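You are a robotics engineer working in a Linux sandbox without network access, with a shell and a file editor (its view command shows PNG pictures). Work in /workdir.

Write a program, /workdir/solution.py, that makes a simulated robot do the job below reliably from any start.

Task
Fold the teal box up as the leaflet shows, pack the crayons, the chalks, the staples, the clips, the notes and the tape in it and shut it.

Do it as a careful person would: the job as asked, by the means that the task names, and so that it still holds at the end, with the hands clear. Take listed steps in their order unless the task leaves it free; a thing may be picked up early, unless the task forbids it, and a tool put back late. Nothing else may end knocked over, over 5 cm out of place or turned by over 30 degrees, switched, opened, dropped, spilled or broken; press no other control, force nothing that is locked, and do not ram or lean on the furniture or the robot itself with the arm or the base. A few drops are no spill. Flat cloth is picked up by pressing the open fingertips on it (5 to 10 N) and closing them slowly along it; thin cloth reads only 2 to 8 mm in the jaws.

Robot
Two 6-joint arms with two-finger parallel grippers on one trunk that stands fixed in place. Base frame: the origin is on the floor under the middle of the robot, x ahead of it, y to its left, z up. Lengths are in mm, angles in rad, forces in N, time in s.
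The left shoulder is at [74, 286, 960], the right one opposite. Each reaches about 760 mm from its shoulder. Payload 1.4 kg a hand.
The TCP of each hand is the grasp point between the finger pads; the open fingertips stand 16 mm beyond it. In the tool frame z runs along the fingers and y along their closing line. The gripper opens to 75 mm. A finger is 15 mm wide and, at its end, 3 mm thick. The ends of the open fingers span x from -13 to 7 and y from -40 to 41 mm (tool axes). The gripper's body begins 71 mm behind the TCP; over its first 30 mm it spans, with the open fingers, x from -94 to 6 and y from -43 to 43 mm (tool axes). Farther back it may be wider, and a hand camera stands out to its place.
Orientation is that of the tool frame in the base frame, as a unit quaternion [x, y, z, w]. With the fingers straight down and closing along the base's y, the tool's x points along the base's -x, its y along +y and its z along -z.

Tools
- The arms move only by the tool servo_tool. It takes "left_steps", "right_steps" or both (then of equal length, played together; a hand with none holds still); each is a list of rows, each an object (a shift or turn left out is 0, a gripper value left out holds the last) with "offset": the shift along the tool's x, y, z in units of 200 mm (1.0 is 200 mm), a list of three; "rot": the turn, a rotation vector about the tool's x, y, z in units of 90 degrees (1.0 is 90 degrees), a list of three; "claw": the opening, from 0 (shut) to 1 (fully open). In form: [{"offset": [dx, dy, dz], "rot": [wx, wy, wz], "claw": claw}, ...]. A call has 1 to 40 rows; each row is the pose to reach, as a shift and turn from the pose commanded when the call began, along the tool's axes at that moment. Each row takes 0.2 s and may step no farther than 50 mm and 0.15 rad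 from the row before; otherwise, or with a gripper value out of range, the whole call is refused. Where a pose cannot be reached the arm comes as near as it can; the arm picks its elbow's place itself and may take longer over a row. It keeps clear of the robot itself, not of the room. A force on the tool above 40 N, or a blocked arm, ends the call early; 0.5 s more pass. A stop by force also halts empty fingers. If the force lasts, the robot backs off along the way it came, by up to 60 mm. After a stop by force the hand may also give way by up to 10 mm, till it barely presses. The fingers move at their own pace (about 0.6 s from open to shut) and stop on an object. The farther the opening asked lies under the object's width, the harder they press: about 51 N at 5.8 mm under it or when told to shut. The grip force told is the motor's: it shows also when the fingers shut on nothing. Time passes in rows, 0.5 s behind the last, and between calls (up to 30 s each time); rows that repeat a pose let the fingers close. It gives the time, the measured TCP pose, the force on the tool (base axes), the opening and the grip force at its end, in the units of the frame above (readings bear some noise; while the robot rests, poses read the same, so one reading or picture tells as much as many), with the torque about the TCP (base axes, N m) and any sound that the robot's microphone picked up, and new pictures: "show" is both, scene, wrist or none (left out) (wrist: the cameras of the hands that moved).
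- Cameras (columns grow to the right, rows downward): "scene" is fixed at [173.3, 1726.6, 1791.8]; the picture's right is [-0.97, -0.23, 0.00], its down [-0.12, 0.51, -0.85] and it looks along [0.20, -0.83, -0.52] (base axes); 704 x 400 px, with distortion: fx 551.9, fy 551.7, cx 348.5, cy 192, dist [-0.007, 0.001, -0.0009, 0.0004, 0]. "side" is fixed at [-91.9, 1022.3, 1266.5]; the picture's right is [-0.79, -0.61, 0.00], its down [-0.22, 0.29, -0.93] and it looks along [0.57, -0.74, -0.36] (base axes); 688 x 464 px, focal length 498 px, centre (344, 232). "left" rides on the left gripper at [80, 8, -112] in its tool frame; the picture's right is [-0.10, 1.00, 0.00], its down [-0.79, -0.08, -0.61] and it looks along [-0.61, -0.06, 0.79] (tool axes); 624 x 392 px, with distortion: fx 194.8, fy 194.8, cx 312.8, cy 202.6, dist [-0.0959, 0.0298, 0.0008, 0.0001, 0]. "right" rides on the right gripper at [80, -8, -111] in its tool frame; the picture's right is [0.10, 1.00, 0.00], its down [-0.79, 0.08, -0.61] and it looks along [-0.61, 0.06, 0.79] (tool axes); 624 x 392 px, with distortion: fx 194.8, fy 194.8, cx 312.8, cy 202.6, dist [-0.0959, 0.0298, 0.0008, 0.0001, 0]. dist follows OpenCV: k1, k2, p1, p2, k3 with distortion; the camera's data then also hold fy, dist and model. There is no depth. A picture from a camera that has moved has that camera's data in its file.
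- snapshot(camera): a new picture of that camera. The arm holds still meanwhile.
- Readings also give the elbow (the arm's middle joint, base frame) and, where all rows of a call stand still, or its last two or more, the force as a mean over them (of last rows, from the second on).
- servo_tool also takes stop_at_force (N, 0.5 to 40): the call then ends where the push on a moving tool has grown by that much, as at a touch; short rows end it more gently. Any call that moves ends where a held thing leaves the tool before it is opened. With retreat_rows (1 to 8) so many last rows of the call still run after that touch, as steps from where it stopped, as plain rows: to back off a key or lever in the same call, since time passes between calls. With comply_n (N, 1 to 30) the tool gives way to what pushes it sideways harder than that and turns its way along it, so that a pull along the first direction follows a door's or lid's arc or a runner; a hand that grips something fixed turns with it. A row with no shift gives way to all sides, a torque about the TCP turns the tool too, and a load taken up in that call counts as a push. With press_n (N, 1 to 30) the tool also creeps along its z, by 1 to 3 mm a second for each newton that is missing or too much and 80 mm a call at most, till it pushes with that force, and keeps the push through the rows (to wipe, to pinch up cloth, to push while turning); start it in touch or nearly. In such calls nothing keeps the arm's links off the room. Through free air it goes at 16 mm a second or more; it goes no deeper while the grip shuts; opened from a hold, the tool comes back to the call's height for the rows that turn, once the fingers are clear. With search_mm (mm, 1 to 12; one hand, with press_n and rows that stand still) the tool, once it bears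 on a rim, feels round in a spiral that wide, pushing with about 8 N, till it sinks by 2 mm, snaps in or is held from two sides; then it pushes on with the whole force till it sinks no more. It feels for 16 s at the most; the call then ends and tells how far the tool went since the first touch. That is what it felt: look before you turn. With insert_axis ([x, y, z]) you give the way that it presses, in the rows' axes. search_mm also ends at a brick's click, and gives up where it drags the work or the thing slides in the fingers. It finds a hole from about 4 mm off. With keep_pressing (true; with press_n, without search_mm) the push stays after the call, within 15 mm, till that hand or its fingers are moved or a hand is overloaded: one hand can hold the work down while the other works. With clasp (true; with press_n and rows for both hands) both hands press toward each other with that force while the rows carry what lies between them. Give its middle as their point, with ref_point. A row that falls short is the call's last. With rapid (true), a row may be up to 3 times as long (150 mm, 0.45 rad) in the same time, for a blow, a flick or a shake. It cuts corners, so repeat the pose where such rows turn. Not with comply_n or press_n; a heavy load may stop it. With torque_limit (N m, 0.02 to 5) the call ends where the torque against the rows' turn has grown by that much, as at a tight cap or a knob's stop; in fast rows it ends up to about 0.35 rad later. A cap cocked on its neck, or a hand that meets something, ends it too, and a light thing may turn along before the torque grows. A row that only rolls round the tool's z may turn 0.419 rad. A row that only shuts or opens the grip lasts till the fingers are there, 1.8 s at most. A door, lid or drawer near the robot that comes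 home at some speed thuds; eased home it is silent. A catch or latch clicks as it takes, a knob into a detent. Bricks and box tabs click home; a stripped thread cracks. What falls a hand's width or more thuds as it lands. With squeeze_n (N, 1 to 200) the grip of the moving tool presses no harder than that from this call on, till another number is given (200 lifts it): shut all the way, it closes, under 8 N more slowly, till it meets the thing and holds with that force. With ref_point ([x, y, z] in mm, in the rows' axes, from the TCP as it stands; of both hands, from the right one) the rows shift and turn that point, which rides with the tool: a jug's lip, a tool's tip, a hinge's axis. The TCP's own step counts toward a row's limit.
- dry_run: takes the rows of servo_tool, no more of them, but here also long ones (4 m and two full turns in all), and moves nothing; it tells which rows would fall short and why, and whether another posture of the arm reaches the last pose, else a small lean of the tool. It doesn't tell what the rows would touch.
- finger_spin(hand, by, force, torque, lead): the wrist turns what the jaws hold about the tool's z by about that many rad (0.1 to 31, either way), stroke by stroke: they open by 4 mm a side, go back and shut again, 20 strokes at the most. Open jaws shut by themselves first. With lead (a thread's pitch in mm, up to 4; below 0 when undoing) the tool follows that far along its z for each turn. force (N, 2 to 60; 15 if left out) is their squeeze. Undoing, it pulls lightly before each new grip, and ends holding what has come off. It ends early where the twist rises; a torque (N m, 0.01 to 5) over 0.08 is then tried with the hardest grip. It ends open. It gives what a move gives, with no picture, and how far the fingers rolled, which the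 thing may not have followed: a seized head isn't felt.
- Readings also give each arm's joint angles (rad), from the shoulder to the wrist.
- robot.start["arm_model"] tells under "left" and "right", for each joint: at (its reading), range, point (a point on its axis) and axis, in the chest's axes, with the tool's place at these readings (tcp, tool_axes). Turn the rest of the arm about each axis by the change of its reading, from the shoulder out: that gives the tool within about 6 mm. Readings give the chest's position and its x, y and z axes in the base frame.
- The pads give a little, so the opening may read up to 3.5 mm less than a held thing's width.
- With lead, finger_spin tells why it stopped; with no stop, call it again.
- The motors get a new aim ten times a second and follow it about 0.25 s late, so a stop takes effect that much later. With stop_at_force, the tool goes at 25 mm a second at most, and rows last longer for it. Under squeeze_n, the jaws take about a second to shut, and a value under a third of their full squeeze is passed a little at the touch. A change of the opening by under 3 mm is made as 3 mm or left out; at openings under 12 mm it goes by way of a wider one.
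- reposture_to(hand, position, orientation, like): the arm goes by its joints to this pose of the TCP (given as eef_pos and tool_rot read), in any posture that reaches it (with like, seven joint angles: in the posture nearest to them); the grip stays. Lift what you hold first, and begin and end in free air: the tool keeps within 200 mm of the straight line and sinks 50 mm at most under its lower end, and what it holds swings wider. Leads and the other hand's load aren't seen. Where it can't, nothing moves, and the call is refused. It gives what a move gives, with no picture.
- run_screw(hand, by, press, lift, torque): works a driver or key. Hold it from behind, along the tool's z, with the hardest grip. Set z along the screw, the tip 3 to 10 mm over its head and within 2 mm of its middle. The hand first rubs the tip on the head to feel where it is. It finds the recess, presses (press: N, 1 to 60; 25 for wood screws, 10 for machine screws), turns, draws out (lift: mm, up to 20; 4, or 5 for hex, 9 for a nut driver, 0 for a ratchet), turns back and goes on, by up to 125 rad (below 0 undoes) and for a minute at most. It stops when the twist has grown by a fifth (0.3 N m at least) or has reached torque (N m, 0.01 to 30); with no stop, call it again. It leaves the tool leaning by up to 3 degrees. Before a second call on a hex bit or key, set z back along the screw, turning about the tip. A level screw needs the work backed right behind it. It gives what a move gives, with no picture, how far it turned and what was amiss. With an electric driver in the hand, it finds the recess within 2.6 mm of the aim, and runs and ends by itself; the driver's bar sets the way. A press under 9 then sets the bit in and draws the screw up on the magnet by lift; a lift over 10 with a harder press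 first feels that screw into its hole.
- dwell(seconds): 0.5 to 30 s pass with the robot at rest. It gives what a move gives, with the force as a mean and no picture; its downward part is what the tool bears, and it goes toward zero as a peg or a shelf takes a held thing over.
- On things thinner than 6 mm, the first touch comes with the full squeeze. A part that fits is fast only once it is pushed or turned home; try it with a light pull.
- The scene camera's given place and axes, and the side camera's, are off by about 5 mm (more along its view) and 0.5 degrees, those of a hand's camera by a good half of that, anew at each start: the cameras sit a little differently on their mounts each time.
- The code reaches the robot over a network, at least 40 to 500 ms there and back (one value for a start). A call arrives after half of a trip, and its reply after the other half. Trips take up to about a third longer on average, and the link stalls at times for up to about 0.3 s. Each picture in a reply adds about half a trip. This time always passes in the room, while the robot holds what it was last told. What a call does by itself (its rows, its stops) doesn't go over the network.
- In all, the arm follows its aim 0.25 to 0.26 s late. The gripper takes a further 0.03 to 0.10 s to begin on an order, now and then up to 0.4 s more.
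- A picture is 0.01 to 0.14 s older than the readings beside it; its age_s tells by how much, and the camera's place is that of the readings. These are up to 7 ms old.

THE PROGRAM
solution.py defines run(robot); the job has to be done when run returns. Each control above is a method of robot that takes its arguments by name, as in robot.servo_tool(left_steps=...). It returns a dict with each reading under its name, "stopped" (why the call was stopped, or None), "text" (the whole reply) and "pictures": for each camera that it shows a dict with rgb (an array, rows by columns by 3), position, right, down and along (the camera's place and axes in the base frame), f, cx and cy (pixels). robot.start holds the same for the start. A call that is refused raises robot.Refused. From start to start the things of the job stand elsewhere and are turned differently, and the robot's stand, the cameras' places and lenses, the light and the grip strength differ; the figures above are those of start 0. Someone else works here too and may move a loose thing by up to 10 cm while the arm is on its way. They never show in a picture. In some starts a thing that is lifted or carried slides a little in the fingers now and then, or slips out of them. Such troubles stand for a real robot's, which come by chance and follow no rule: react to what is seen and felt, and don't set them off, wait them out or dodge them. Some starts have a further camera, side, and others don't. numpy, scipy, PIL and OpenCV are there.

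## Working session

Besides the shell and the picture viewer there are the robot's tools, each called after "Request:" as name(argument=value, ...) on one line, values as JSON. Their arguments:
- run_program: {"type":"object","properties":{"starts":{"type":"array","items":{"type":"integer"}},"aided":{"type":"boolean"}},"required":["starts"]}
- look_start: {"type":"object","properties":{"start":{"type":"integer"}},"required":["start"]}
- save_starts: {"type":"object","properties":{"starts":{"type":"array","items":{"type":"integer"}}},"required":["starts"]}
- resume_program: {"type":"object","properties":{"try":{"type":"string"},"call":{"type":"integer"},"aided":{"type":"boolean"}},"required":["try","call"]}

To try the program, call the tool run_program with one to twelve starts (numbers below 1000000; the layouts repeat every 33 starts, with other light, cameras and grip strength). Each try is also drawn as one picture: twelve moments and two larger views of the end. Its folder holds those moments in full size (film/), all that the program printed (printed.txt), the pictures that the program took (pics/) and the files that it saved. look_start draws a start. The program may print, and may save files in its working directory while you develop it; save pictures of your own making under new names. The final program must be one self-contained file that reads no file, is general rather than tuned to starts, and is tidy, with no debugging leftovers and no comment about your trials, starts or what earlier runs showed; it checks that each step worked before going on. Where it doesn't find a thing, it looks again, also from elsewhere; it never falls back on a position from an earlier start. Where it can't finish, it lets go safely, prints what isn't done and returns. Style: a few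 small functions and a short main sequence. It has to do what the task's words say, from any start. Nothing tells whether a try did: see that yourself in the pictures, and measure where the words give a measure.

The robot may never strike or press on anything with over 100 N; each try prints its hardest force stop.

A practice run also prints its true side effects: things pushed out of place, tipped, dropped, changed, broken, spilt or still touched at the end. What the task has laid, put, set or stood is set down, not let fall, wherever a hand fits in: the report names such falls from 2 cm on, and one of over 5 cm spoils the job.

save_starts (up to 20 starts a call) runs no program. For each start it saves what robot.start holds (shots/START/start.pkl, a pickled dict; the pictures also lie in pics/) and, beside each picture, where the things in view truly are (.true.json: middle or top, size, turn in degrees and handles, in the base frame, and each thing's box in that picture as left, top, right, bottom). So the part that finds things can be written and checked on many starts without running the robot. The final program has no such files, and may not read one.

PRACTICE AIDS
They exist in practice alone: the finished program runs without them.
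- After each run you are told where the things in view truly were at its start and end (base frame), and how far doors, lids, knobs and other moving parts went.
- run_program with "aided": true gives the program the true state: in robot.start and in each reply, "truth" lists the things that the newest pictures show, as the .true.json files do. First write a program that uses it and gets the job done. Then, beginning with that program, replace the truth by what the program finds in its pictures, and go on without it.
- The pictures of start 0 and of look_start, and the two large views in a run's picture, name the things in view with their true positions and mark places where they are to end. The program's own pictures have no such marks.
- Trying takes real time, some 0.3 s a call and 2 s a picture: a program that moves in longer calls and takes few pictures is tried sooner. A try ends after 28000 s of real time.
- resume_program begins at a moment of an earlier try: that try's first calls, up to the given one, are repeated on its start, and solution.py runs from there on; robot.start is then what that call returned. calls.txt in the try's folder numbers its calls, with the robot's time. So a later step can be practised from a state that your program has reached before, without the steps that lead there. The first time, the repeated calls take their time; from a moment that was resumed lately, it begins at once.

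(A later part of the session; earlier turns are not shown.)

```bash
cd /workdir; cat src/a_geom.py src/b_view.py src/c_box.py
```

```text
"""Fold a mailer box up from its flat blank, pack six things in it and shut it.

Lengths are in mm, forces in N and angles in degrees (joints in rad).  The box frame lies on the table under the
middle of the box's floor, with y toward the lid.  The hands' cameras measure the box before and after each step.
"""
import collections
import contextlib
import itertools

import cv2
import numpy as np
from numpy.linalg import inv, norm
from scipy.ndimage import map_coordinates
from scipy.optimize import least_squares, minimize
from scipy.spatial import ConvexHull
from scipy.spatial.transform import Rotation

X, Y, Z = np.eye(3)
TABLE = 740.0


class Failed(Exception):
    """A step did not work, even when tried again."""


class Stopped(Exception):
    """A move ended early."""


# ---------------------------------------------------------------- geometry

def rot(vector):
    return cv2.Rodrigues(np.asarray(vector, float))[0]


def rotvec(matrix):
    return Rotation.from_matrix(matrix).as_rotvec()


def pose(matrix=np.eye(3), point=(0, 0, 0)):
    result = np.eye(4)
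    result[:3, :3], result[:3, 3] = matrix, point
    return result


def shift(x, y, z):
    return pose(point=(x, y, z))


def turn(axis, angle, about=(0, 0, 0)):
    matrix = rot(np.multiply(axis, np.radians(angle)))
    return pose(matrix, about - matrix @ about)


def apply(frame, points):
    return np.asarray(points, float) @ frame[:3, :3].T + frame[:3, 3]


def spots_at(poses, points):
    """The points as carried by each of the poses."""
    return np.swapaxes(poses[..., :3, :3] @ np.transpose(points) + poses[..., :3, 3:], -1, -2)


def blend(a, b, part):
    return pose(a[:3, :3] @ rot(rotvec(a[:3, :3].T @ b[:3, :3]) * part), a[:3, 3] + (b[:3, 3] - a[:3, 3]) * part)


def apart(a, b):
    """The distance and the angle between two poses."""
    return norm(a[:3, 3] - b[:3, 3]), np.degrees(norm(rotvec(a[:3, :3].T @ b[:3, :3])))


def on_table(x, y, yaw):
    return shift(x, y, TABLE) @ turn(Z, yaw)


def heading(vector):
    return np.degrees(np.arctan2(vector[1], vector[0]))


def place_of(frame):
    return np.array([frame[0, 3], frame[1, 3], heading(frame[:, 0])])


def wrap(angle):
    return (angle + 180) % 360 - 180


def cos_sin(angle):
    return np.cos(np.radians(angle)), np.sin(np.radians(angle))


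def unit(vectors):
    return vectors / np.maximum(norm(vectors, axis=-1, keepdims=True), 1e-9)
# ---------------------------------------------------------------- pictures

class View:
    """A picture with its lens and its camera's pose."""

    def __init__(self, picture):
        axes = np.array([picture['right'], picture['down'], picture['along']], float).T
        self.pose = pose(Rotation.from_matrix(axes).as_matrix(), picture['position'])
        self.focal = np.array([picture['f'], picture.get('fy', picture['f'])])
        self.centre = np.array([picture['cx'], picture['cy']])
        self.dist = np.array(picture.get('dist', np.zeros(5)), float)
        self.rgb = cv2.GaussianBlur(np.asarray(picture['rgb'], np.float32), (0, 0), 0.8)
        red, green, blue = cv2.split(self.rgb)
        self.tint = green - red
        self.purity = self.tint / (green + red + 8)
        self.teal = (self.purity > 0.22) & (blue > 0.65 * green) & (blue < 1.45 * green)
        self.clear = np.pad(np.ones(np.subtract(self.teal.shape, 6), np.uint8), 3)
        bright = self.rgb.max(2)
        grey = np.ptp(self.rgb, axis=2) <= 0.2 * bright
        white = np.median(self.rgb[grey & (bright >= np.percentile(bright[grey], 70))], 0)
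        self.hue, self.colour, self.value = cv2.split(cv2.cvtColor(self.rgb / white, cv2.COLOR_RGB2HSV))

    def project(self, points):
        """Pixels of points given in the camera's frame."""
        flat = np.clip(points[..., :2] / np.maximum(points[..., 2:], 1e-3), -3, 3)
        x, y = flat[..., 0], flat[..., 1]
        k1, k2, p1, p2, k3 = self.dist
        r = x * x + y * y
        gain = 1 + r * (k1 + r * (k2 + r * k3))
        bent = [x * gain + 2 * p1 * x * y + p2 * (r + 2 * x * x), y * gain + 2 * p2 * x * y + p1 * (r + 2 * y * y)]
        return np.stack(bent, -1) * self.focal + self.centre

    def rays(self, pixels):
        flat = ((np.asarray(pixels, float) - self.centre) / self.focal).reshape(-1, 1, 2)
        flat = cv2.undistortPointsIter(flat, np.eye(3), self.dist, None, None, (cv2.TERM_CRITERIA_COUNT, 12, 0))[:, 0]
        return np.c_[flat, np.ones(len(flat))]

    def on_plane(self, pixels, height):
        """Where the pixels' rays meet a level plane."""
        rays = self.rays(pixels) @ self.pose[:3, :3].T
        return self.pose[:3, 3] + rays * ((height - self.pose[2, 3]) / np.minimum(rays[:, 2:], -1e-3))

    def hide(self, pixels, margin=3):
        """Leave the hull of these pixels out of all measuring."""
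        hull = cv2.convexHull(np.int32(pixels))
        cv2.fillConvexPoly(self.clear, hull, 0)
        cv2.polylines(self.clear, [hull], True, 0, 2 * margin)

    def outline(self, points, along, outward):
        """Pixels of outline points and the outward normals there."""
        pixels = self.project(points)
        normals = unit(self.project(points + along) - pixels)[:, ::-1] * [1, -1]
        return pixels, normals * np.sign(((self.project(points + outward) - pixels) * normals).sum(1))[:, None]


def sample(image, pixels, order=1):
    return map_coordinates(image, [pixels[..., 1], pixels[..., 0]], order=order, output=np.float32)


def find_edges(image, pixels, normals, reach, gate=None):
    """Seek along each normal where the image falls most steeply; give that pixel and the fall."""
    steps = np.arange(-reach - 1, reach + 1.01, 0.5)
    spots = pixels[:, None] + normals[:, None] * steps[:, None]
    fall = sample(image, spots - normals[:, None]) - sample(image, spots + normals[:, None])
    allowed = 1 if gate is None else gate(spots - 2 * normals[:, None], spots + 2 * normals[:, None])
    best = (fall * allowed * (1 - 0.5 * (steps / reach) ** 2))[:, 2:-2].argmax(1) + 2
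    rows = np.arange(len(pixels))
    near = best[:, None] + np.arange(-2, 3)
    weights = np.maximum(fall[rows[:, None], near], 0) ** 3 + 1e-9
    offsets = (steps[near] * weights).sum(1) / weights.sum(1)
    return pixels + normals * offsets[:, None], (fall * allowed)[rows, best]


def settle(misses, start, slack, scale):
    """Robust least squares on pixel misses, each unknown held near zero within its slack; gives its spread too."""
    x = np.array(start, float)
    for _ in range(3):
        miss = misses(x)
        slopes = np.array([(misses(x + 0.01 * step) - miss) / 0.01 for step in np.eye(len(x))])
        weighted = slopes / (1 + (miss / scale) ** 2) / (2 * scale) ** 2
        spread = inv(weighted @ slopes.T + np.diag(slack ** -2.0))
        x = x - spread @ (weighted @ miss + x / slack ** 2)
    return x, np.sqrt(np.diag(spread))
# ---------------------------------------------------------------- the box and how it is seen

CARD = 3.0


def mirrored(half):
    return half + [(-x, y) for x, y in reversed(half)]


def blank():
    """The panels: name -> parent, outward direction, distance of the hinge, outline."""
    panels = {
        'floor': (None, Y, 0, mirrored([(106.5, -74), (106.5, 74)])),
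        'front wall': ('floor', -Y, 74, mirrored([(106.5, -119.1), (106.5, -74)])),
        'wall top': ('front wall', -Y, 119.1, mirrored([(103.9, -125.9), (103.9, -119.1)])),
        'inner wall': ('wall top', -Y, 125.9, mirrored(
            [(42, -169), (42, -172), (77, -172), (77, -169), (101.3, -169), (103.7, -125.9)])),
        'back wall': ('floor', Y, 74, mirrored([(106.5, 74), (106.5, 118.8)])),
        'lid': ('back wall', Y, 118.8, mirrored([(102.3, 118.8), (102.3, 257)])),
        'tuck': ('lid', Y, 257, mirrored([(97.8, 257), (85.4, 294.1)]))}
    right = {
        'side': ('floor', X, 106.5, [(106.5, -70.7), (152, -70.7), (152, 70.7), (106.5, 70.7)]),
        'front ear': ('side', -Y, 70.7, [(109.5, -70.7), (109.5, -129.4), (140, -129.4), (150, -109.7), (150, -70.7)]),
        'back ear': ('side', Y, 70.7, [(150, 70.7), (150, 103.6), (140, 123.3), (109.5, 123.3), (109.5, 70.7)]),
        'wing': ('lid', X, 102.3, [(102.3, 126), (112, 130.5), (121, 137), (130.5, 149.5), (139.2, 166.8),
                                   (139.2, 236), (102.3, 251.2)])}
    for side, sign in (('right ', 1), ('left ', -1)):
        for name, (parent, outward, hinge, outline) in right.items():
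            panels[side + name] = (side + parent if parent == 'side' else parent, outward * [sign, 1, 1], hinge,
                                   [(sign * x, y) for x, y in outline[::sign]])
    return panels


PANELS = blank()
NAMES = list(PANELS)
SIDES = ['left side', 'right side']
SLOTS = [[(x, -70), (x, -65), (x + 36.5, -65), (x + 36.5, -70)] for x in (-77.5, 41)]


def panel_map():
    """Which panel lies where in the flat blank, in cells of a quarter millimetre."""
    cells = np.full((2000, 1300), 255, np.uint8)
    for index, outline in [*enumerate(panel[3] for panel in PANELS.values()), *((255, slot) for slot in SLOTS)]:
        cv2.fillPoly(cells, [np.int32((np.add(outline, [162, 190]) * 4).round())], index)
    return cells


def rim_points():
    """Points along the panels' rims in the flat blank: their panels, places and directions."""
    found = []
    for index, outline in [*enumerate(panel[3] for panel in PANELS.values()), *((0, slot) for slot in SLOTS)]:
        corners = np.c_[outline, np.full(len(outline), CARD / 2)]
        for a, b in zip(corners, np.roll(corners, -1, 0)):
            count = int(norm(b - a) / 5) if norm(b - a) > 9 else 0
            found += [(index, a + (b - a) * (k + 0.5) / count, unit(b - a)) for k in range(count)]
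    return map(np.array, zip(*found))


def owners(points):
    """The panels in which these points of the flat blank lie."""
    cells = np.clip((points[:, :2] + [162, 190]) * 4 + 0.5, 0, [1299, 1999]).astype(int)
    return PANEL_MAP[cells[:, 1], cells[:, 0]]


PANEL_MAP = panel_map()
RIM_PANEL, RIM_POINT, RIM_ALONG = rim_points()
RIM_CREASE = owners(RIM_POINT + np.cross(RIM_ALONG, Z)) < 255


def borne_by(names):
    """The numbers of these panels and of all that hang on them."""
    found = set(names)
    for name, (parent, *_) in PANELS.items():
        found |= {name} if parent in found else set()
    return [NAMES.index(name) for name in found]


def panel_frames(angles):
    """For each panel, the pose that takes it from the flat blank to its place in the box frame."""
    frames = {None: np.eye(4)}
    for name, (parent, outward, hinge, _) in PANELS.items():
        axis = [outward[1], -outward[0], 0]
        frames[name] = frames[parent] @ turn(axis, angles[name], outward * hinge + Z * CARD / 2)
    return np.array([frames[name] for name in NAMES])


def carried(frames, points, weight=1):
    return np.einsum('nij,nj->ni', frames[:, :3, :3], points) + weight * frames[:, :3, 3]


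def cast(frames, rays):
    """For rays from the frames' origin: the depth at which each meets the card, and whether on a teal face."""
    depth, teal = np.full(len(rays), np.inf), np.zeros(len(rays), bool)
    for index, back in enumerate(inv(frames)):
        eye, local = back[:3, 3], rays @ back[:3, :3].T
        for layer, level in enumerate(np.linspace(0, CARD, 3)[::-1 if eye[2] > CARD / 2 else 1]):
            reach = (level - eye[2]) / (local[:, 2] + 1e-9)
            hit = (owners(eye + local * reach[:, None]) == index) & (reach > 0) & (reach < depth)
            depth[hit], teal[hit] = reach[hit], layer == 0 and abs(eye[2] - CARD / 2) > CARD / 2
    return depth, teal


def visible_rim(view, frames):
    """The rim points where a teal face should be seen to end: panels, places in the blank, pixels, normals."""
    facing = np.sign(inv(frames)[:, 2, 3] - CARD / 2)[RIM_PANEL]
    flat, own = RIM_POINT + np.outer(facing, Z) * CARD / 2, frames[RIM_PANEL]
    points = carried(own, flat)
    pixels, normals = view.outline(points, carried(own, RIM_ALONG, 0), carried(own, np.cross(RIM_ALONG, Z), 0))
    depth, inside = cast(frames, view.rays(pixels - 1.5 * normals))
    beyond, outside = cast(frames, view.rays(pixels + normals))
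    good = inside & ~outside & (abs(depth - points[:, 2]) < 10) & (points[:, 2] > 30)
    good &= (sample(view.clear, pixels, 0) > 0) & (np.isinf(beyond) | ~RIM_CREASE)
    return RIM_PANEL[good], flat[good], pixels[good], normals[good]


def teal_edges(view, pixels, normals, reach):
    """Seek where the teal ends along each normal; gives that pixel and whether there is such an edge."""
    def gate(inner, outer):
        purity = sample(view.purity, inner)
        return (purity > 0.22) & (sample(view.purity, outer) < 0.7 * purity) & (sample(view.clear, outer, 0) > 0)

    edges, fall = find_edges(view.tint, pixels, normals, reach, gate)
    return edges, fall > 4


def fit_box(view, frame, angles, loose, reaches, pivot, tilt, unknown=()):
    """Fit the box's pose and its loose angles (name -> slack) to the teal edges, but for those of unknown panels.

    Gives the pose, the angles, the spreads of the unknowns and the share of the expected edges that was found.
    """
    def state(x):
        moved = frame @ shift(*(pivot + x[3:6])) @ pose(rot(np.radians(x[:3]))) @ shift(*-pivot)
        return moved, {**angles, **{name: angles[name] + change for name, change in zip(loose, x[6:])}}

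    def frames_of(x):
        moved, bent = state(x)
        return inv(view.pose) @ moved @ panel_frames(bent)

    slack = np.r_[tilt, tilt, 10, 30, 30, 5 * tilt, list(loose.values())]
    x, spread, share = 0 * slack, slack, 0
    for reach in reaches:
        panels, flat, pixels, normals = visible_rim(view, frames_of(x))
        edges, good = teal_edges(view, pixels, normals, reach)
        good &= ~np.isin(panels, borne_by(unknown))
        if good.sum() < 25:
            return frame, angles, slack, 0

        def misses(x):
            return ((view.project(carried(frames_of(x)[panels], flat)) - edges) * normals).sum(1)[good]

        x, spread = settle(misses, x, slack, reach / 4)
        share = (abs(misses(x)) < 1.2).sum() / len(good)
    return *state(x), spread, share


class Coverage:
    """Where a view shows teal, and where neither that nor shadow or print, on a coarse grid."""

    def __init__(self, view, frame):
        pixels = np.argwhere(view.clear[::4, ::4])[:, ::-1] * 4
        self.rays, self.camera = view.rays(pixels), inv(view.pose) @ frame
        bright = np.uint8(~view.teal & (view.value > 0.16)) * view.clear
        _, parts, stats, _ = cv2.connectedComponentsWithStats(cv2.morphologyEx(bright, cv2.MORPH_OPEN, np.ones((9, 9))))
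        other = (parts > 0) & (stats[parts, cv2.CC_STAT_AREA] > 3000)
        self.teal, self.other = view.teal[pixels[:, 1], pixels[:, 0]], other[pixels[:, 1], pixels[:, 0]]
        self.near = (abs(apply(inv(frame), view.on_plane(pixels, TABLE)) - Y * 60) < [190, 270, 50]).all(1)

    def mismatch(self, angles):
        """In how many spots teal is missing on the card or shows beside it, and in how many the card is in view."""
        depth, expected = cast(self.camera @ panel_frames(angles), self.rays)
        return (expected & self.other | self.teal & np.isinf(depth) & self.near).sum(), max(expected.sum(), 1)


def scan(view, frame, angles, name, span):
    """The angle of one panel, within a span, that the picture bears out best."""
    coverage = Coverage(view, frame)

    def evidence(angle):
        bent = {**angles, name: angle}
        found = teal_edges(view, *visible_rim(view, coverage.camera @ panel_frames(bent))[2:], 2.5)[1]
        return found.sum() - 0.6 * (~found).sum() - 0.25 * coverage.mismatch(bent)[0]

    return max(np.arange(span[0], span[1] + 1, 4.0), key=evidence)


def search_box(views, angles, places):
    """The place on the table (x, y, yaw), at or near one of those given, where the card covers most teal."""
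    rows, columns = np.mgrid[20:2000:56, 20:1300:56].reshape(2, -1)
    owner = PANEL_MAP[rows, columns]
    flat = np.c_[columns / 4 - 162, rows / 4 - 190, 0 * rows + CARD / 2][owner < 255]
    points = carried(panel_frames(angles)[owner[owner < 255]], flat)
    maps = [cv2.GaussianBlur(np.float32(view.teal * 1.3 - 0.3) * view.clear, (0, 0), 2) for view in views]

    def cover(place):
        return sum(sample(image, view.project(apply(inv(view.pose) @ on_table(*place), points))).mean()
                   for view, image in zip(views, maps)) / len(views)

    tries = [minimize(lambda place: -cover(place), start, method='Nelder-Mead',
                      options={'initial_simplex': start + np.vstack([np.zeros(3), np.diag([20, 20, 10])]),
                               'xatol': 0.5, 'fatol': 1})
             for start in np.array(sorted(places, key=cover)[-6:], float)]
    best = min(tries, key=lambda result: result.fun)
    return best.x, -best.fun
```

```bash
cd /workdir; cat src/c_things.py src/d_arm.py src/e_look.py
```

```text
# ---------------------------------------------------------------- the things to pack and how they are seen

# A thing's frame lies in the middle of its bottom, with x along its length.  Its slot is where that goes in the box.
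Thing = collections.namedtuple('Thing', 'size hue slot')
THINGS = {'crayons': Thing((75, 48, 18), 20, (-60, 0, 3)), 'chalks': Thing((75, 44, 18), 267, (0, 0, 3)),
          'staples': Thing((62, 34, 17), 224, (-60, 0, 21)), 'clips': Thing((56, 38, 18), 0, (0, 0, 21)),
          'notes': Thing((50, 50, 18), 51, (60, 0, 3)), 'tape': Thing((43, 43, 18), 339, (60, 0, 21))}
BOARD = TABLE + 12


def corners_of(name):
    length, width, height = THINGS[name].size
    rim = np.array(cos_sin(np.arange(0, 360, 15))).T if name == 'tape' else np.array([(1, 1), (1, -1), (-1, -1), (-1, 1)])
    return np.array([(x * length / 2, y * width / 2, z) for x, y in rim for z in (0, height)])


def patches(view, name):
    """The outlines of the patches of a thing's colour."""
    off = abs(wrap(view.hue - THINGS[name].hue))
    mask = np.uint8((off < (5.5 if name == 'notes' else 9)) & (view.colour > 0.25) & (view.value > 0.22))
    mask = cv2.morphologyEx(mask, cv2.MORPH_OPEN, np.ones((2, 2), np.uint8), anchor=(0, 0))
    count, parts = cv2.connectedComponents(cv2.dilate(mask, np.ones((7, 7), np.uint8)))
    found = [np.argwhere((parts == part) & (mask > 0))[:, ::-1] for part in range(1, count)]
    return [cv2.convexHull(np.int32(pixels))[:, 0] for pixels in found if len(pixels) >= 40]


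def fit_thing(view, name, patch, level):
    """The frame of a thing standing at this level that fits a patch best, and by how many mm it misses."""
    directions, rays = np.array(cos_sin(np.arange(0, 360, 10))), view.rays(patch)
    towards = unit(unit(rays).mean(0))
    facing = rot(unit(np.cross(Z, towards)) * np.arccos(towards[2]))
    middle = view.on_plane([patch.mean(0)], level + 9)[0]
    distance = norm(middle - view.pose[:3, 3])

    def extents(points):
        points = points @ facing
        return distance * (points[:, :2] / points[:, 2:] @ directions).max(0)

    def frame_of(x):
        return shift(x[0], x[1], level) @ turn(Z, x[2])

    def misses(x):
        return extents(apply(inv(view.pose) @ frame_of(x), corners_of(name))) - extents(rays)

    best = min((least_squares(misses, [*middle[:2], yaw], max_nfev=12) for yaw in (0, 60, 120)), key=lambda fit: fit.cost)
    return np.sqrt(np.mean(best.fun ** 2)), frame_of(best.x)


def locate(views, name, level):
    """The frame of a thing that stands at this level, by the view that shows it best, or None."""
    fits = [fit_thing(view, name, patch, level) for view in views for patch in patches(view, name)
            if norm(view.on_plane([patch.mean(0)], level)[0] - [450, 0, TABLE]) < 600]
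    miss, frame = min(fits, key=lambda fit: fit[0], default=(np.inf, None))
    trace(None, None, f'locate {name} {miss:.1f} {None if frame is None else place_of(frame).round()} {np.sort([f[0] for f in fits])[:5]}')
    return frame if miss < 4.5 else None
# ---------------------------------------------------------------- the arms

JOINTS = [0, 1, 3, 4, 5, 6]
STIFFNESS = np.array([80, 80, 80, 10, 10, 10]) * 1e3         # N mm per rad
STICTION = np.array([4.5, 13, 10, 9, 7.5, 7.5]) / 1e3        # rad by which a joint trails its command
PLATFORM_FRONT, PLATFORM_LEVELS = 140, (845, 905)             # what the arms stand on
FINGER_END, JAWS = 16.0, 75.0
FINGER_OUTLINE = np.array([(-27.1, 0, -28), (-6.8, 0, -2), (5.2, 0, 0), (5.2, 3.1, 0), (5, 5.6, -14), (5, 8.7, -30)])
FINGER = np.array([(x, y, z) for xs, ys, z in (((-7, 5), (0, 3), 0), ((-70, 6), (0, 20), -76)) for x in xs for y in ys])
BODY = np.array(list(itertools.product((-94, 8), (-45, 45), (-74, -150))))
CAMERA = np.array(list(itertools.product((55, 105), (-30, 30), (-111, -151))))
HAND_BALLS = np.array([(-44, 0, -185), (-10, 0, -115), (-60, 0, -115), (80, 0, -130), (-30, 0, -70), (-12, 0, -35), (0, 0, -8)])
RADII = np.array([60, 60, 60, 52, 52, 52, 38, 42, 22, 9])
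CUBE = np.array(list(itertools.product((-1, 1), repeat=3)))

Aim = collections.namedtuple('Aim', 'pose gap push', defaults=(None, None, (0, 0, 0)))


def hand_parts(gap):
    """The corners of the fingers, the gripper's body and the camera, in the frame of the fingertips."""
    return [(FINGER + Y * gap / 2) * [1, side, 1] for side in (1, -1)] + [BODY, CAMERA]


def pointing(point, yaw, pitch=0, roll=0):
    """The fingertips at a point, pointing down and by pitch toward yaw."""
    return pose(Rotation.from_euler('ZYZ', [yaw, 180 - pitch, roll], degrees=True).as_matrix(), point)


class Arm:
    """One arm: its kinematics, what was learnt of its errors and what it was last told.  Poses are the fingertips'."""

    def __init__(self, start, name):
        model = start['arm_model'][name]
        chest = np.round(start['chest position'], -1)
        self.name = name
        self.axes = unit(np.array(model['axis'])[JOINTS])
        self.pivots = np.array(model['point'])[JOINTS] + chest
        self.rest = np.array(model['at'])[JOINTS]
        self.low, self.high = np.array(model['range'])[JOINTS].T
        tool = Rotation.from_matrix(np.array(model['tool_axes']).T).as_matrix()
        self.home = pose(tool, model['tcp'] + chest) @ shift(0, 0, FINGER_END)
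        self.shoulder = np.r_[self.pivots[0, :2], self.pivots[1, 2]]
        self.offsets = np.zeros(6)
        self.gap = JAWS
        self.note(start)
        self.restart(start)
        self.mount = inv(self.command @ shift(0, 0, FINGER_END)) @ View(start['pictures'][name]).pose

    def note(self, reply):
        self.read = np.array(reply[self.name + '_joint angles'])[JOINTS]
        self.opening = reply[self.name + '_opening']
        self.force = np.array(reply[self.name + '_wrist_force'])

    def restart(self, reply):
        """Go on from the measured pose, as the robot does after a stop."""
        self.command = pose(Rotation.from_quat(reply[self.name + '_tool_rot']).as_matrix(), reply[self.name + '_eef_pos'])
        self.joints, self.lead, self.push = self.read, np.zeros(6), np.zeros(3)
        self.goal = self.tip()

    def forward(self, joints):
        """The nominal pose at these joints, and how its point moves with each."""
        frame, axes, pivots = np.eye(4), [], []
        for axis, pivot, angle in zip(self.axes, self.pivots, np.degrees(joints - self.rest)):
            axes.append(frame[:3, :3] @ axis)
            pivots.append(apply(frame, pivot))
            frame = frame @ turn(axis, angle, pivot)
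        frame = frame @ self.home
        return frame, np.cross(axes, frame[:3, 3] - pivots)

    def tip(self, joints=None):
        return self.forward((self.read if joints is None else joints) + self.offsets)[0]

    def solve(self, poses):
        """The joints for each of the poses, and how much room each leaves to the arm's limits (rad)."""
        sign, upper, fore, bend = np.sign(self.axes[0, 2]), 264.0, 252.2, 0.2402
        across, along = poses[..., :3, 0], poses[..., :3, 2]
        wrist = poses[..., :3, 3] - 44 * across - (166.4 + FINGER_END) * along - self.shoulder
        out = unit(wrist * [1, 1, 0])
        slope = np.arctan2((along * out).sum(-1), along[..., 2]) % (2 * np.pi)
        normal = out * np.cos(slope)[..., None] - Z * np.sin(slope)[..., None]
        radius = norm(wrist[..., :2], axis=-1) - 20 - 74 * np.sin(slope)
        height = wrist[..., 2] - 74 * np.cos(slope)
        stretch = (radius ** 2 + height ** 2 - upper ** 2 - fore ** 2) / (2 * upper * fore)
        elbow = np.arccos(np.clip(stretch, -1, 1))
        lift = np.arctan2(radius, height) - np.arctan2(fore * np.sin(elbow), upper + fore * np.cos(elbow))
        roll = np.arctan2((across * np.cross(along, normal)).sum(-1), (across * normal).sum(-1))
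        joints = np.stack([sign * np.arctan2(out[..., 1], out[..., 0]), lift, elbow + bend, slope - lift - elbow - bend,
                           np.arccos(sign * (along * np.cross(Z, out)).sum(-1)), sign * roll], -1) - self.offsets
        room = np.minimum(joints - self.low, self.high - joints).min(-1)
        return joints, np.minimum(room, 2 * (0.98 - stretch))

    def room(self, poses):
        """The room that each pose leaves to the arm's limits and to the robot's own trunk."""
        nearest = spots_at(poses, np.vstack([BODY, CAMERA, [-90, 0, -250]]))[..., 0].min(-1)
        return np.minimum(self.solve(poses)[1], (np.minimum(nearest + 100, poses[..., 0, 3]) - 260) / 100)

    def balls(self, poses):
        """The middles of the balls that stand for the forearm and the hand, in each of the poses."""
        swing, lift, elbow = np.moveaxis(self.solve(poses)[0][..., :3, None], -2, 0)
        out = np.cos(swing) * X + np.sin(swing) * Y * np.sign(self.axes[0, 2])
        start = self.shoulder + out * (20 + 264 * np.sin(lift)) + Z * 264 * np.cos(lift)
        along = out * np.sin(lift + elbow - 0.24) + Z * np.cos(lift + elbow - 0.24)
        return np.concatenate([start[..., None, :] + along[..., None, :] * [[0], [125], [250]], spots_at(poses, HAND_BALLS)], -2)

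    def nearest(self, target):
        """The joints for a pose, the hand leaning and rolling just as much as it takes to get there."""
        leans = np.radians(np.r_[0:70:0.25, 0:-50:-0.25])
        poses = np.repeat(target[None], len(leans), 0)
        side = unit(np.cross(target[:3, 3] - self.shoulder, Z))
        poses[:, :3, :3] = Rotation.from_rotvec(np.outer(leans, side)).as_matrix() @ target[:3, :3]
        for _ in range(2):
            roll = self.solve(poses)[0][:, 5]
            excess = (roll - np.clip(roll, self.low[5] + 0.04, self.high[5] - 0.04)) * np.sign(self.axes[0, 2])
            poses[:, :3, :3] = poses[:, :3, :3] @ Rotation.from_rotvec(np.outer(-excess, Z)).as_matrix()
        joints, room = self.solve(poses)
        return np.clip(joints[np.argmin(abs(leans) + 1e3 * np.maximum(0.02 - room, 0))], self.low, self.high)

    def line(self, aims, step):
        """Rows of joints, gap and push that go straight from aim to aim, by step mm at a time."""
        rows = []
        for target, gap, push in aims:
            target, push = self.goal if target is None else target, np.array(push, float)
            self.gap = self.gap if gap is None else gap
            distance, angle = apart(self.goal, target)
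            count = int(np.ceil(max(distance / step, angle / min(7, 0.6 * step), norm(push - self.push) / 3, 1)))
            rows += [(self.nearest(blend(self.goal, target, part)), self.gap, self.push + (push - self.push) * part)
                     for part in np.arange(1, count + 1) / count]
            self.goal, self.push = target, push
        return rows

    def swing(self, target, gap=None):
        """Rows that go to a pose joint by joint, never lower than at either end."""
        ends = np.array([self.nearest(self.goal), self.nearest(target)])
        self.goal, self.push, self.gap = self.tip(ends[1]), np.zeros(3), self.gap if gap is None else gap
        heights = [self.tip(joints)[2, 3] for joints in ends]
        count = int(np.ceil(max(apart(self.tip(ends[0]), self.goal)[0] / 35, np.ptp(ends, axis=0).max() / 0.11, 1)))
        rows = []
        for part in np.arange(1, count + 1) / count:
            joints = ends[0] + (ends[1] - ends[0]) * part
            sag = heights[0] + (heights[1] - heights[0]) * part - self.tip(joints)[2, 3]
            rows.append((self.nearest(shift(0, 0, sag) @ self.tip(joints)) if sag > 1 else joints, self.gap, self.push))
        return rows

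    def give(self, joints, push):
        """How far the soft joints give under a push, short of where the robot would take the arm for blocked."""
        slopes = self.forward(joints)[1]
        bend = slopes @ push / STIFFNESS
        return bend * min(1, 101 / max(norm(bend @ slopes), 1))

    def order(self, joints, push):
        """The pose to command so that the soft joints come to these angles and press with this force."""
        self.lead = np.clip(self.lead + 3 * (joints - self.joints), -STICTION, STICTION)
        self.joints = joints
        asked = joints + self.lead + self.give(joints, push)
        return self.forward(np.clip(asked, self.low + 0.006, self.high - 0.006))[0] @ shift(0, 0, -FINGER_END)

    def strained(self, aim):
        """Where the fingertips are with this aim, and where they are told to go so as to push."""
        joints = self.nearest(aim.pose)
        return self.tip(joints), self.tip(joints + self.give(joints, aim.push))

    def view(self, picture):
        """The hand camera's picture, placed by the corrected kinematics and with the robot itself masked."""
        view = View(picture)
        view.pose = self.tip() @ self.mount
        for corners in hand_parts(self.opening)[:3]:
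            view.hide(view.project(apply(inv(self.mount), corners)))
        pixels = np.argwhere(view.clear[::8, ::8])[:, ::-1] * 8
        for height in (level for level in PLATFORM_LEVELS if level < view.pose[2, 3]):
            for x, y in pixels[view.on_plane(pixels, height)[:, 0] < PLATFORM_FRONT]:
                view.clear[max(y - 6, 0):y + 7, max(x - 6, 0):x + 7] = 0
        return view

    def fit_mount(self, views):
        """Correct the camera's place on the hand by where the open fingers show in these pictures."""
        dark = -np.mean([view.rgb.max(2) for view in views], 0)
        corners = FINGER_OUTLINE + Y * self.opening / 2
        pieces = [(a + (b - a) * part, unit(b - a)) for a, b in zip(corners, corners[1:])
                  for part in (np.linspace(0.15, 0.85, 6) if norm(b - a) > 5 else [0.5])]
        points, along = (np.vstack([part, part * [1, -1, 1]]) for part in map(np.array, zip(*pieces)))
        points, along, change = apply(inv(self.mount), points), along @ self.mount[:3, :3], np.zeros(3)
        outward = np.cross(unit(points), along) * np.repeat([-1, 1], len(pieces))[:, None]
        for reach in (12, 8, 4, 2):
            pixels, normals = views[0].outline(points - change, along, outward)
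            edges, fall = find_edges(dark, pixels, normals, reach)
            change = settle(lambda x: ((views[0].project(points - x) - edges) * normals).sum(1)[fall > 6],
                            change, np.full(3, 4.0), reach / 8)[0]
        self.mount = self.mount @ shift(*change)


class Rig:
    """Both arms, moved through the robot's calls."""

    def __init__(self, robot):
        self.robot = robot
        self.left, self.right = self.arms = [Arm(robot.start, name) for name in ('left', 'right')]
        self.clicks = 0

    def note(self, reply):
        self.clicks += reply['text'].count('click')
        for arm in self.arms:
            arm.note(reply)

    def other(self, arm):
        return self.right if arm is self.left else self.left

    def play(self, tracks, **options):
        """Play each arm's rows together."""
        count = max(map(len, tracks.values()))
        orders, last = [], {arm: arm.command for arm in tracks}
        for index in range(count):
            rows = {arm: rows[min(index, len(rows) - 1)] for arm, rows in tracks.items()}
            ahead = {arm: arm.order(joints, push) for arm, (joints, _, push) in rows.items()}
            pieces = 1 + int(max(max(np.divide(apart(last[arm], ahead[arm]), (48, 8.2))) for arm in tracks))
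            orders += [{arm: (blend(last[arm], ahead[arm], (k + 1) / pieces), rows[arm][1]) for arm in tracks}
                       for k in range(pieces)]
            last = ahead
        for index in range(0, len(orders), 40):
            batch, steps = orders[index:index + 40], {}
            for arm in tracks:
                moves = [(inv(arm.command) @ order[arm][0], order[arm][1]) for order in batch]
                steps[arm.name + '_steps'] = [
                    {'offset': list(move[:3, 3] / 200), 'rot': list(rotvec(move[:3, :3]) / (np.pi / 2)),
                     'claw': float(np.clip(gap / JAWS, 0, 1))} for move, gap in moves]
                arm.command = batch[-1][arm][0]
            reply = self.robot.servo_tool(**steps, **options)
            self.note(reply)
            stopped = 'now the measured one' in reply['text']
            for arm in self.arms if stopped else ():
                arm.restart(reply)
            if stopped or 'out of reach' in reply['text']:
                raise Stopped

    def anchor(self, arm):
        """Tell the arm its whole pose anew: after a stop it is not known exactly what it aims at."""
        self.note(self.robot.reposture_to(
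            hand=arm.name, position=list(arm.command[:3, 3]), like=list(np.insert(arm.read, 2, 0)),
            orientation=list(Rotation.from_matrix(arm.command[:3, :3]).as_quat())))

    def move(self, arm, aims, step=25, **options):
        self.play({arm: arm.line(aims, step)}, **options)

    def wait(self, seconds):
        self.note(self.robot.dwell(seconds=seconds))

    def picture(self, arm):
        """What a hand's camera sees once the arm has come to rest."""
        self.wait(0.5)
        view, other = arm.view(self.robot.snapshot(camera=arm.name)['pictures'][arm.name]), self.other(arm)
        parts = [apply(other.tip(), corners) for corners in hand_parts(other.opening)]
        parts += [middle + radius * 0.9 * CUBE for middle, radius in zip(other.balls(other.tip()), RADII[:5])]
        for corners in (apply(inv(view.pose), corners) for corners in parts):
            if corners[:, 2].min() > 10:
                view.hide(view.project(corners))
        return view
# ---------------------------------------------------------------- looking at the box

class Job(Rig):
    """The rig with what is known of the box and its surroundings."""

    def __init__(self, robot):
        super().__init__(robot)
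        self.frame = on_table(400, 200, -90)
        self.angles = dict.fromkeys(NAMES, 0.0)
        self.things = {}
        self.edge, self.clearing, self.airspace = None, None, None

    def local(self, arm):
        """An arm's fingertips in the box frame."""
        return inv(self.frame) @ arm.tip()

    def panel(self, name, changes={}):
        """A panel's pose in the box frame, with some angles changed."""
        return panel_frames({**self.angles, **changes})[NAMES.index(name)]

    def rim(self, changes={}):
        return carried(panel_frames({**self.angles, **changes})[RIM_PANEL], RIM_POINT)

    def raised(self, but=(), changes={}):
        """Points on the rims of the panels that stand off the table, in the box frame."""
        wanted = (self.rim(changes)[:, 2] > 8) & ~np.isin(RIM_PANEL, [NAMES.index(name) for name in but])
        return np.vstack([self.rim(changes)[wanted][::2], -Z * 1e3])

    def travel(self, arm, target, gap=None):
        """Go to a pose, by way of a height at which the hand clears the box unless it is near."""
        top = 0 if max(apart(arm.goal, target)) < 20 else TABLE + max(self.rim()[:, 2].max(), 40) + 35
        start, end = (shift(0, 0, max(top - spot[2, 3], 0)) @ spot for spot in (arm.goal, target))
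        self.play({arm: arm.line([Aim(start)], 35) + arm.swing(end, gap) + arm.line([Aim(target)], 35)})

    def aims(self, poses, gap=None, down=0):
        return [Aim(self.frame @ local, gap, -down * Z) for local in poses]

    def from_shoulder(self, arm, point, pitch=0, roll=0):
        """The pose in the box frame at a point of it, leaning away from the arm's shoulder."""
        return pointing(point, heading(point - apply(inv(self.frame), arm.shoulder)), pitch, roll)


def measure(job, arm, view, spans={}, tilt=1.0):
    """Update the box's pose and angles from a view, seeking some anew within their spans; tells whether it showed."""
    pivot, place = job.local(arm)[:3, 3], place_of(job.frame)
    for patch in (patch for name in THINGS for patch in patches(view, name)):
        view.hide(patch, 4)
    for attempt in range(2):
        angles = {**job.angles, **{name: np.clip(job.angles[name], *span) for name, span in spans.items()}}
        if attempt:
            around = itertools.product(range(-120, 121, 30), range(-120, 121, 30), range(-36, 37, 12))
            place = search_box([view], angles, place + np.array(list(around)))[0]
        frame = fit_box(view, on_table(*place), angles, {}, (24, 16, 8, 4), pivot, tilt, spans)[0]
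        for name, span in spans.items():
            angles[name] = scan(view, frame, angles, name, span)
        loose = {name: 4 if name in spans else 2 for name in NAMES if name in spans or 4 < abs(angles[name]) != 90}
        frame, angles, spread, share = fit_box(view, on_table(*place_of(frame)), angles, loose, (8, 6, 4, 2), pivot, tilt)
        wrong, seen = Coverage(view, frame).mismatch(angles)
        if share - 4 * wrong / seen > 0.55 and spread[3:6].max() < 4:
            panels, _, pixels, normals = visible_rim(view, inv(view.pose) @ frame @ panel_frames(angles))
            found = panels[teal_edges(view, pixels, normals, 2)[1]]
            shown = all((found == NAMES.index(name)).sum() >= 7 for name in spans)
            job.frame, job.angles = frame, angles if shown else job.angles
            return shown
    return False


def overview(job, arm, spans={}):
    """Look at the box, or at the panels in question, from one place after another till they show."""
    chosen = np.isin(RIM_PANEL, [NAMES.index(name) for name in spans or ['floor']])
    middle = job.rim()[chosen].mean(0) * [0.8, 0.8, 1]
    for height, pitch, roll in ((130, 10, 0), (110, 10, 70), (110, 10, -70), (230, 20, 0), (230, 25, 50), (230, 25, -50)):
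        job.travel(arm, job.frame @ job.from_shoulder(arm, middle + Z * height, pitch, roll))
        if measure(job, arm, job.picture(arm), spans):
            return
    raise Failed('the box was lost from sight')


def look(job, arm, spans={}):
    """Measure the box from where the hand is, or else from above; tells by how much it was off there."""
    here, before = arm.goal[:3, 3], job.frame
    if not measure(job, arm, job.picture(arm), spans):
        overview(job, arm, spans)
    return norm(apply(job.frame @ inv(before), here) - here)


def hover(job, arm, local, gap, height=60):
    """Bring the hand over a pose in the box frame, measuring the box from there till it stays put."""
    for _ in range(4):
        job.travel(arm, job.frame @ shift(0, 0, height) @ local, gap)
        if look(job, arm) < 12:
            return job.travel(arm, job.frame @ shift(0, 0, height) @ local, gap)
    raise Failed('the box does not lie still')


def park(job, arm):
    side = np.sign(arm.shoulder[1])
    spot = pointing(arm.shoulder + [210, 90 * side, -20], 20 * side)
    if apart(arm.goal, spot)[0] > 20:
        job.travel(arm, spot)


def recover(job):
    """After a stop: let go, raise the hands that are near the box, and tell each arm its pose anew."""
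    for arm in job.arms:
        rise = max(TABLE + 150 - arm.goal[2, 3], 0)
        for aims in ([Aim(None, min(arm.opening + 25, JAWS))] * 3, [Aim(shift(0, 0, rise) @ arm.goal)]) if rise else ():
            with contextlib.suppress(Stopped):
                job.move(arm, aims, squeeze_n=200)
    for arm in job.arms:
        job.anchor(arm)


def find_blank(job):
    """Find the flat blank in the first pictures, or else in new ones from above the table."""
    pictures = job.robot.start['pictures']
    views = [arm.view(pictures[arm.name]) for arm in job.arms]
    views += [View(picture) for name, picture in pictures.items() if name not in ('left', 'right')]
    places = list(itertools.product(range(250, 650, 50), range(-400, 500, 50), range(0, 360, 20)))
    for yaw in (-25, 0, -50, None):
        place, cover = search_box(views, job.angles, places)
        if cover > 0.4:
            job.frame = on_table(*place)
            return
        if yaw is not None:
            job.travel(job.left, pointing(job.left.shoulder + apply(turn(Z, yaw), [330, 0, 40]), yaw, 25))
            views = [job.picture(job.left)]
    raise Failed('the box was not found')


def calibrate(job):
    """Learn both cameras' mounts and both arms' joint offsets from pictures of the flat blank."""
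    seen = []
    for arm, side in zip(job.arms, (1, -1)):
        views = []
        for back, height, pitch, roll in ((0, 170, 15, 0), (20, 110, 10, 60), (0, 100, 40, 10), (60, 120, 10, -60)):
            point = np.maximum(job.frame[:3, 3], [400, -np.inf, 0]) + Z * height
            point = apply(inv(job.frame), point + back * unit((arm.shoulder - point) * [1, 1, 0]))
            job.travel(arm, job.frame @ job.from_shoulder(arm, point, pitch, roll * side), JAWS)
            views.append(job.picture(arm))
            if measure(job, arm, views[-1], tilt=4):
                seen.append((arm, arm.read, inv(job.frame) @ views[-1].pose, place_of(job.frame)))
                job.frame = on_table(*place_of(job.frame))
        arm.fit_mount(views)
        park(job, arm)
    if any(sum(sight[0] is arm for sight in seen) < 2 for arm in job.arms):
        return False

    def misses(x):
        job.left.offsets, job.right.offsets = x[:6] / 20, x[6:12] / 20
        pairs = [(arm.tip(read), on_table(*x[12:]) @ camera @ inv(arm.mount)) for arm, read, camera, _ in seen]
        return np.concatenate([x[:12]] + [np.r_[(a - b)[:3, 3], 200 * rotvec(a[:3, :3] @ b[:3, :3].T)] for a, b in pairs])

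    best = least_squares(misses, np.r_[np.zeros(12), seen[0][3]], loss='soft_l1', f_scale=2).x
    job.frame, worst = on_table(*best[12:]), abs(misses(best)[12:]).max()
    for arm in job.arms:
        arm.goal = arm.tip(arm.joints)
    return worst < 6
```

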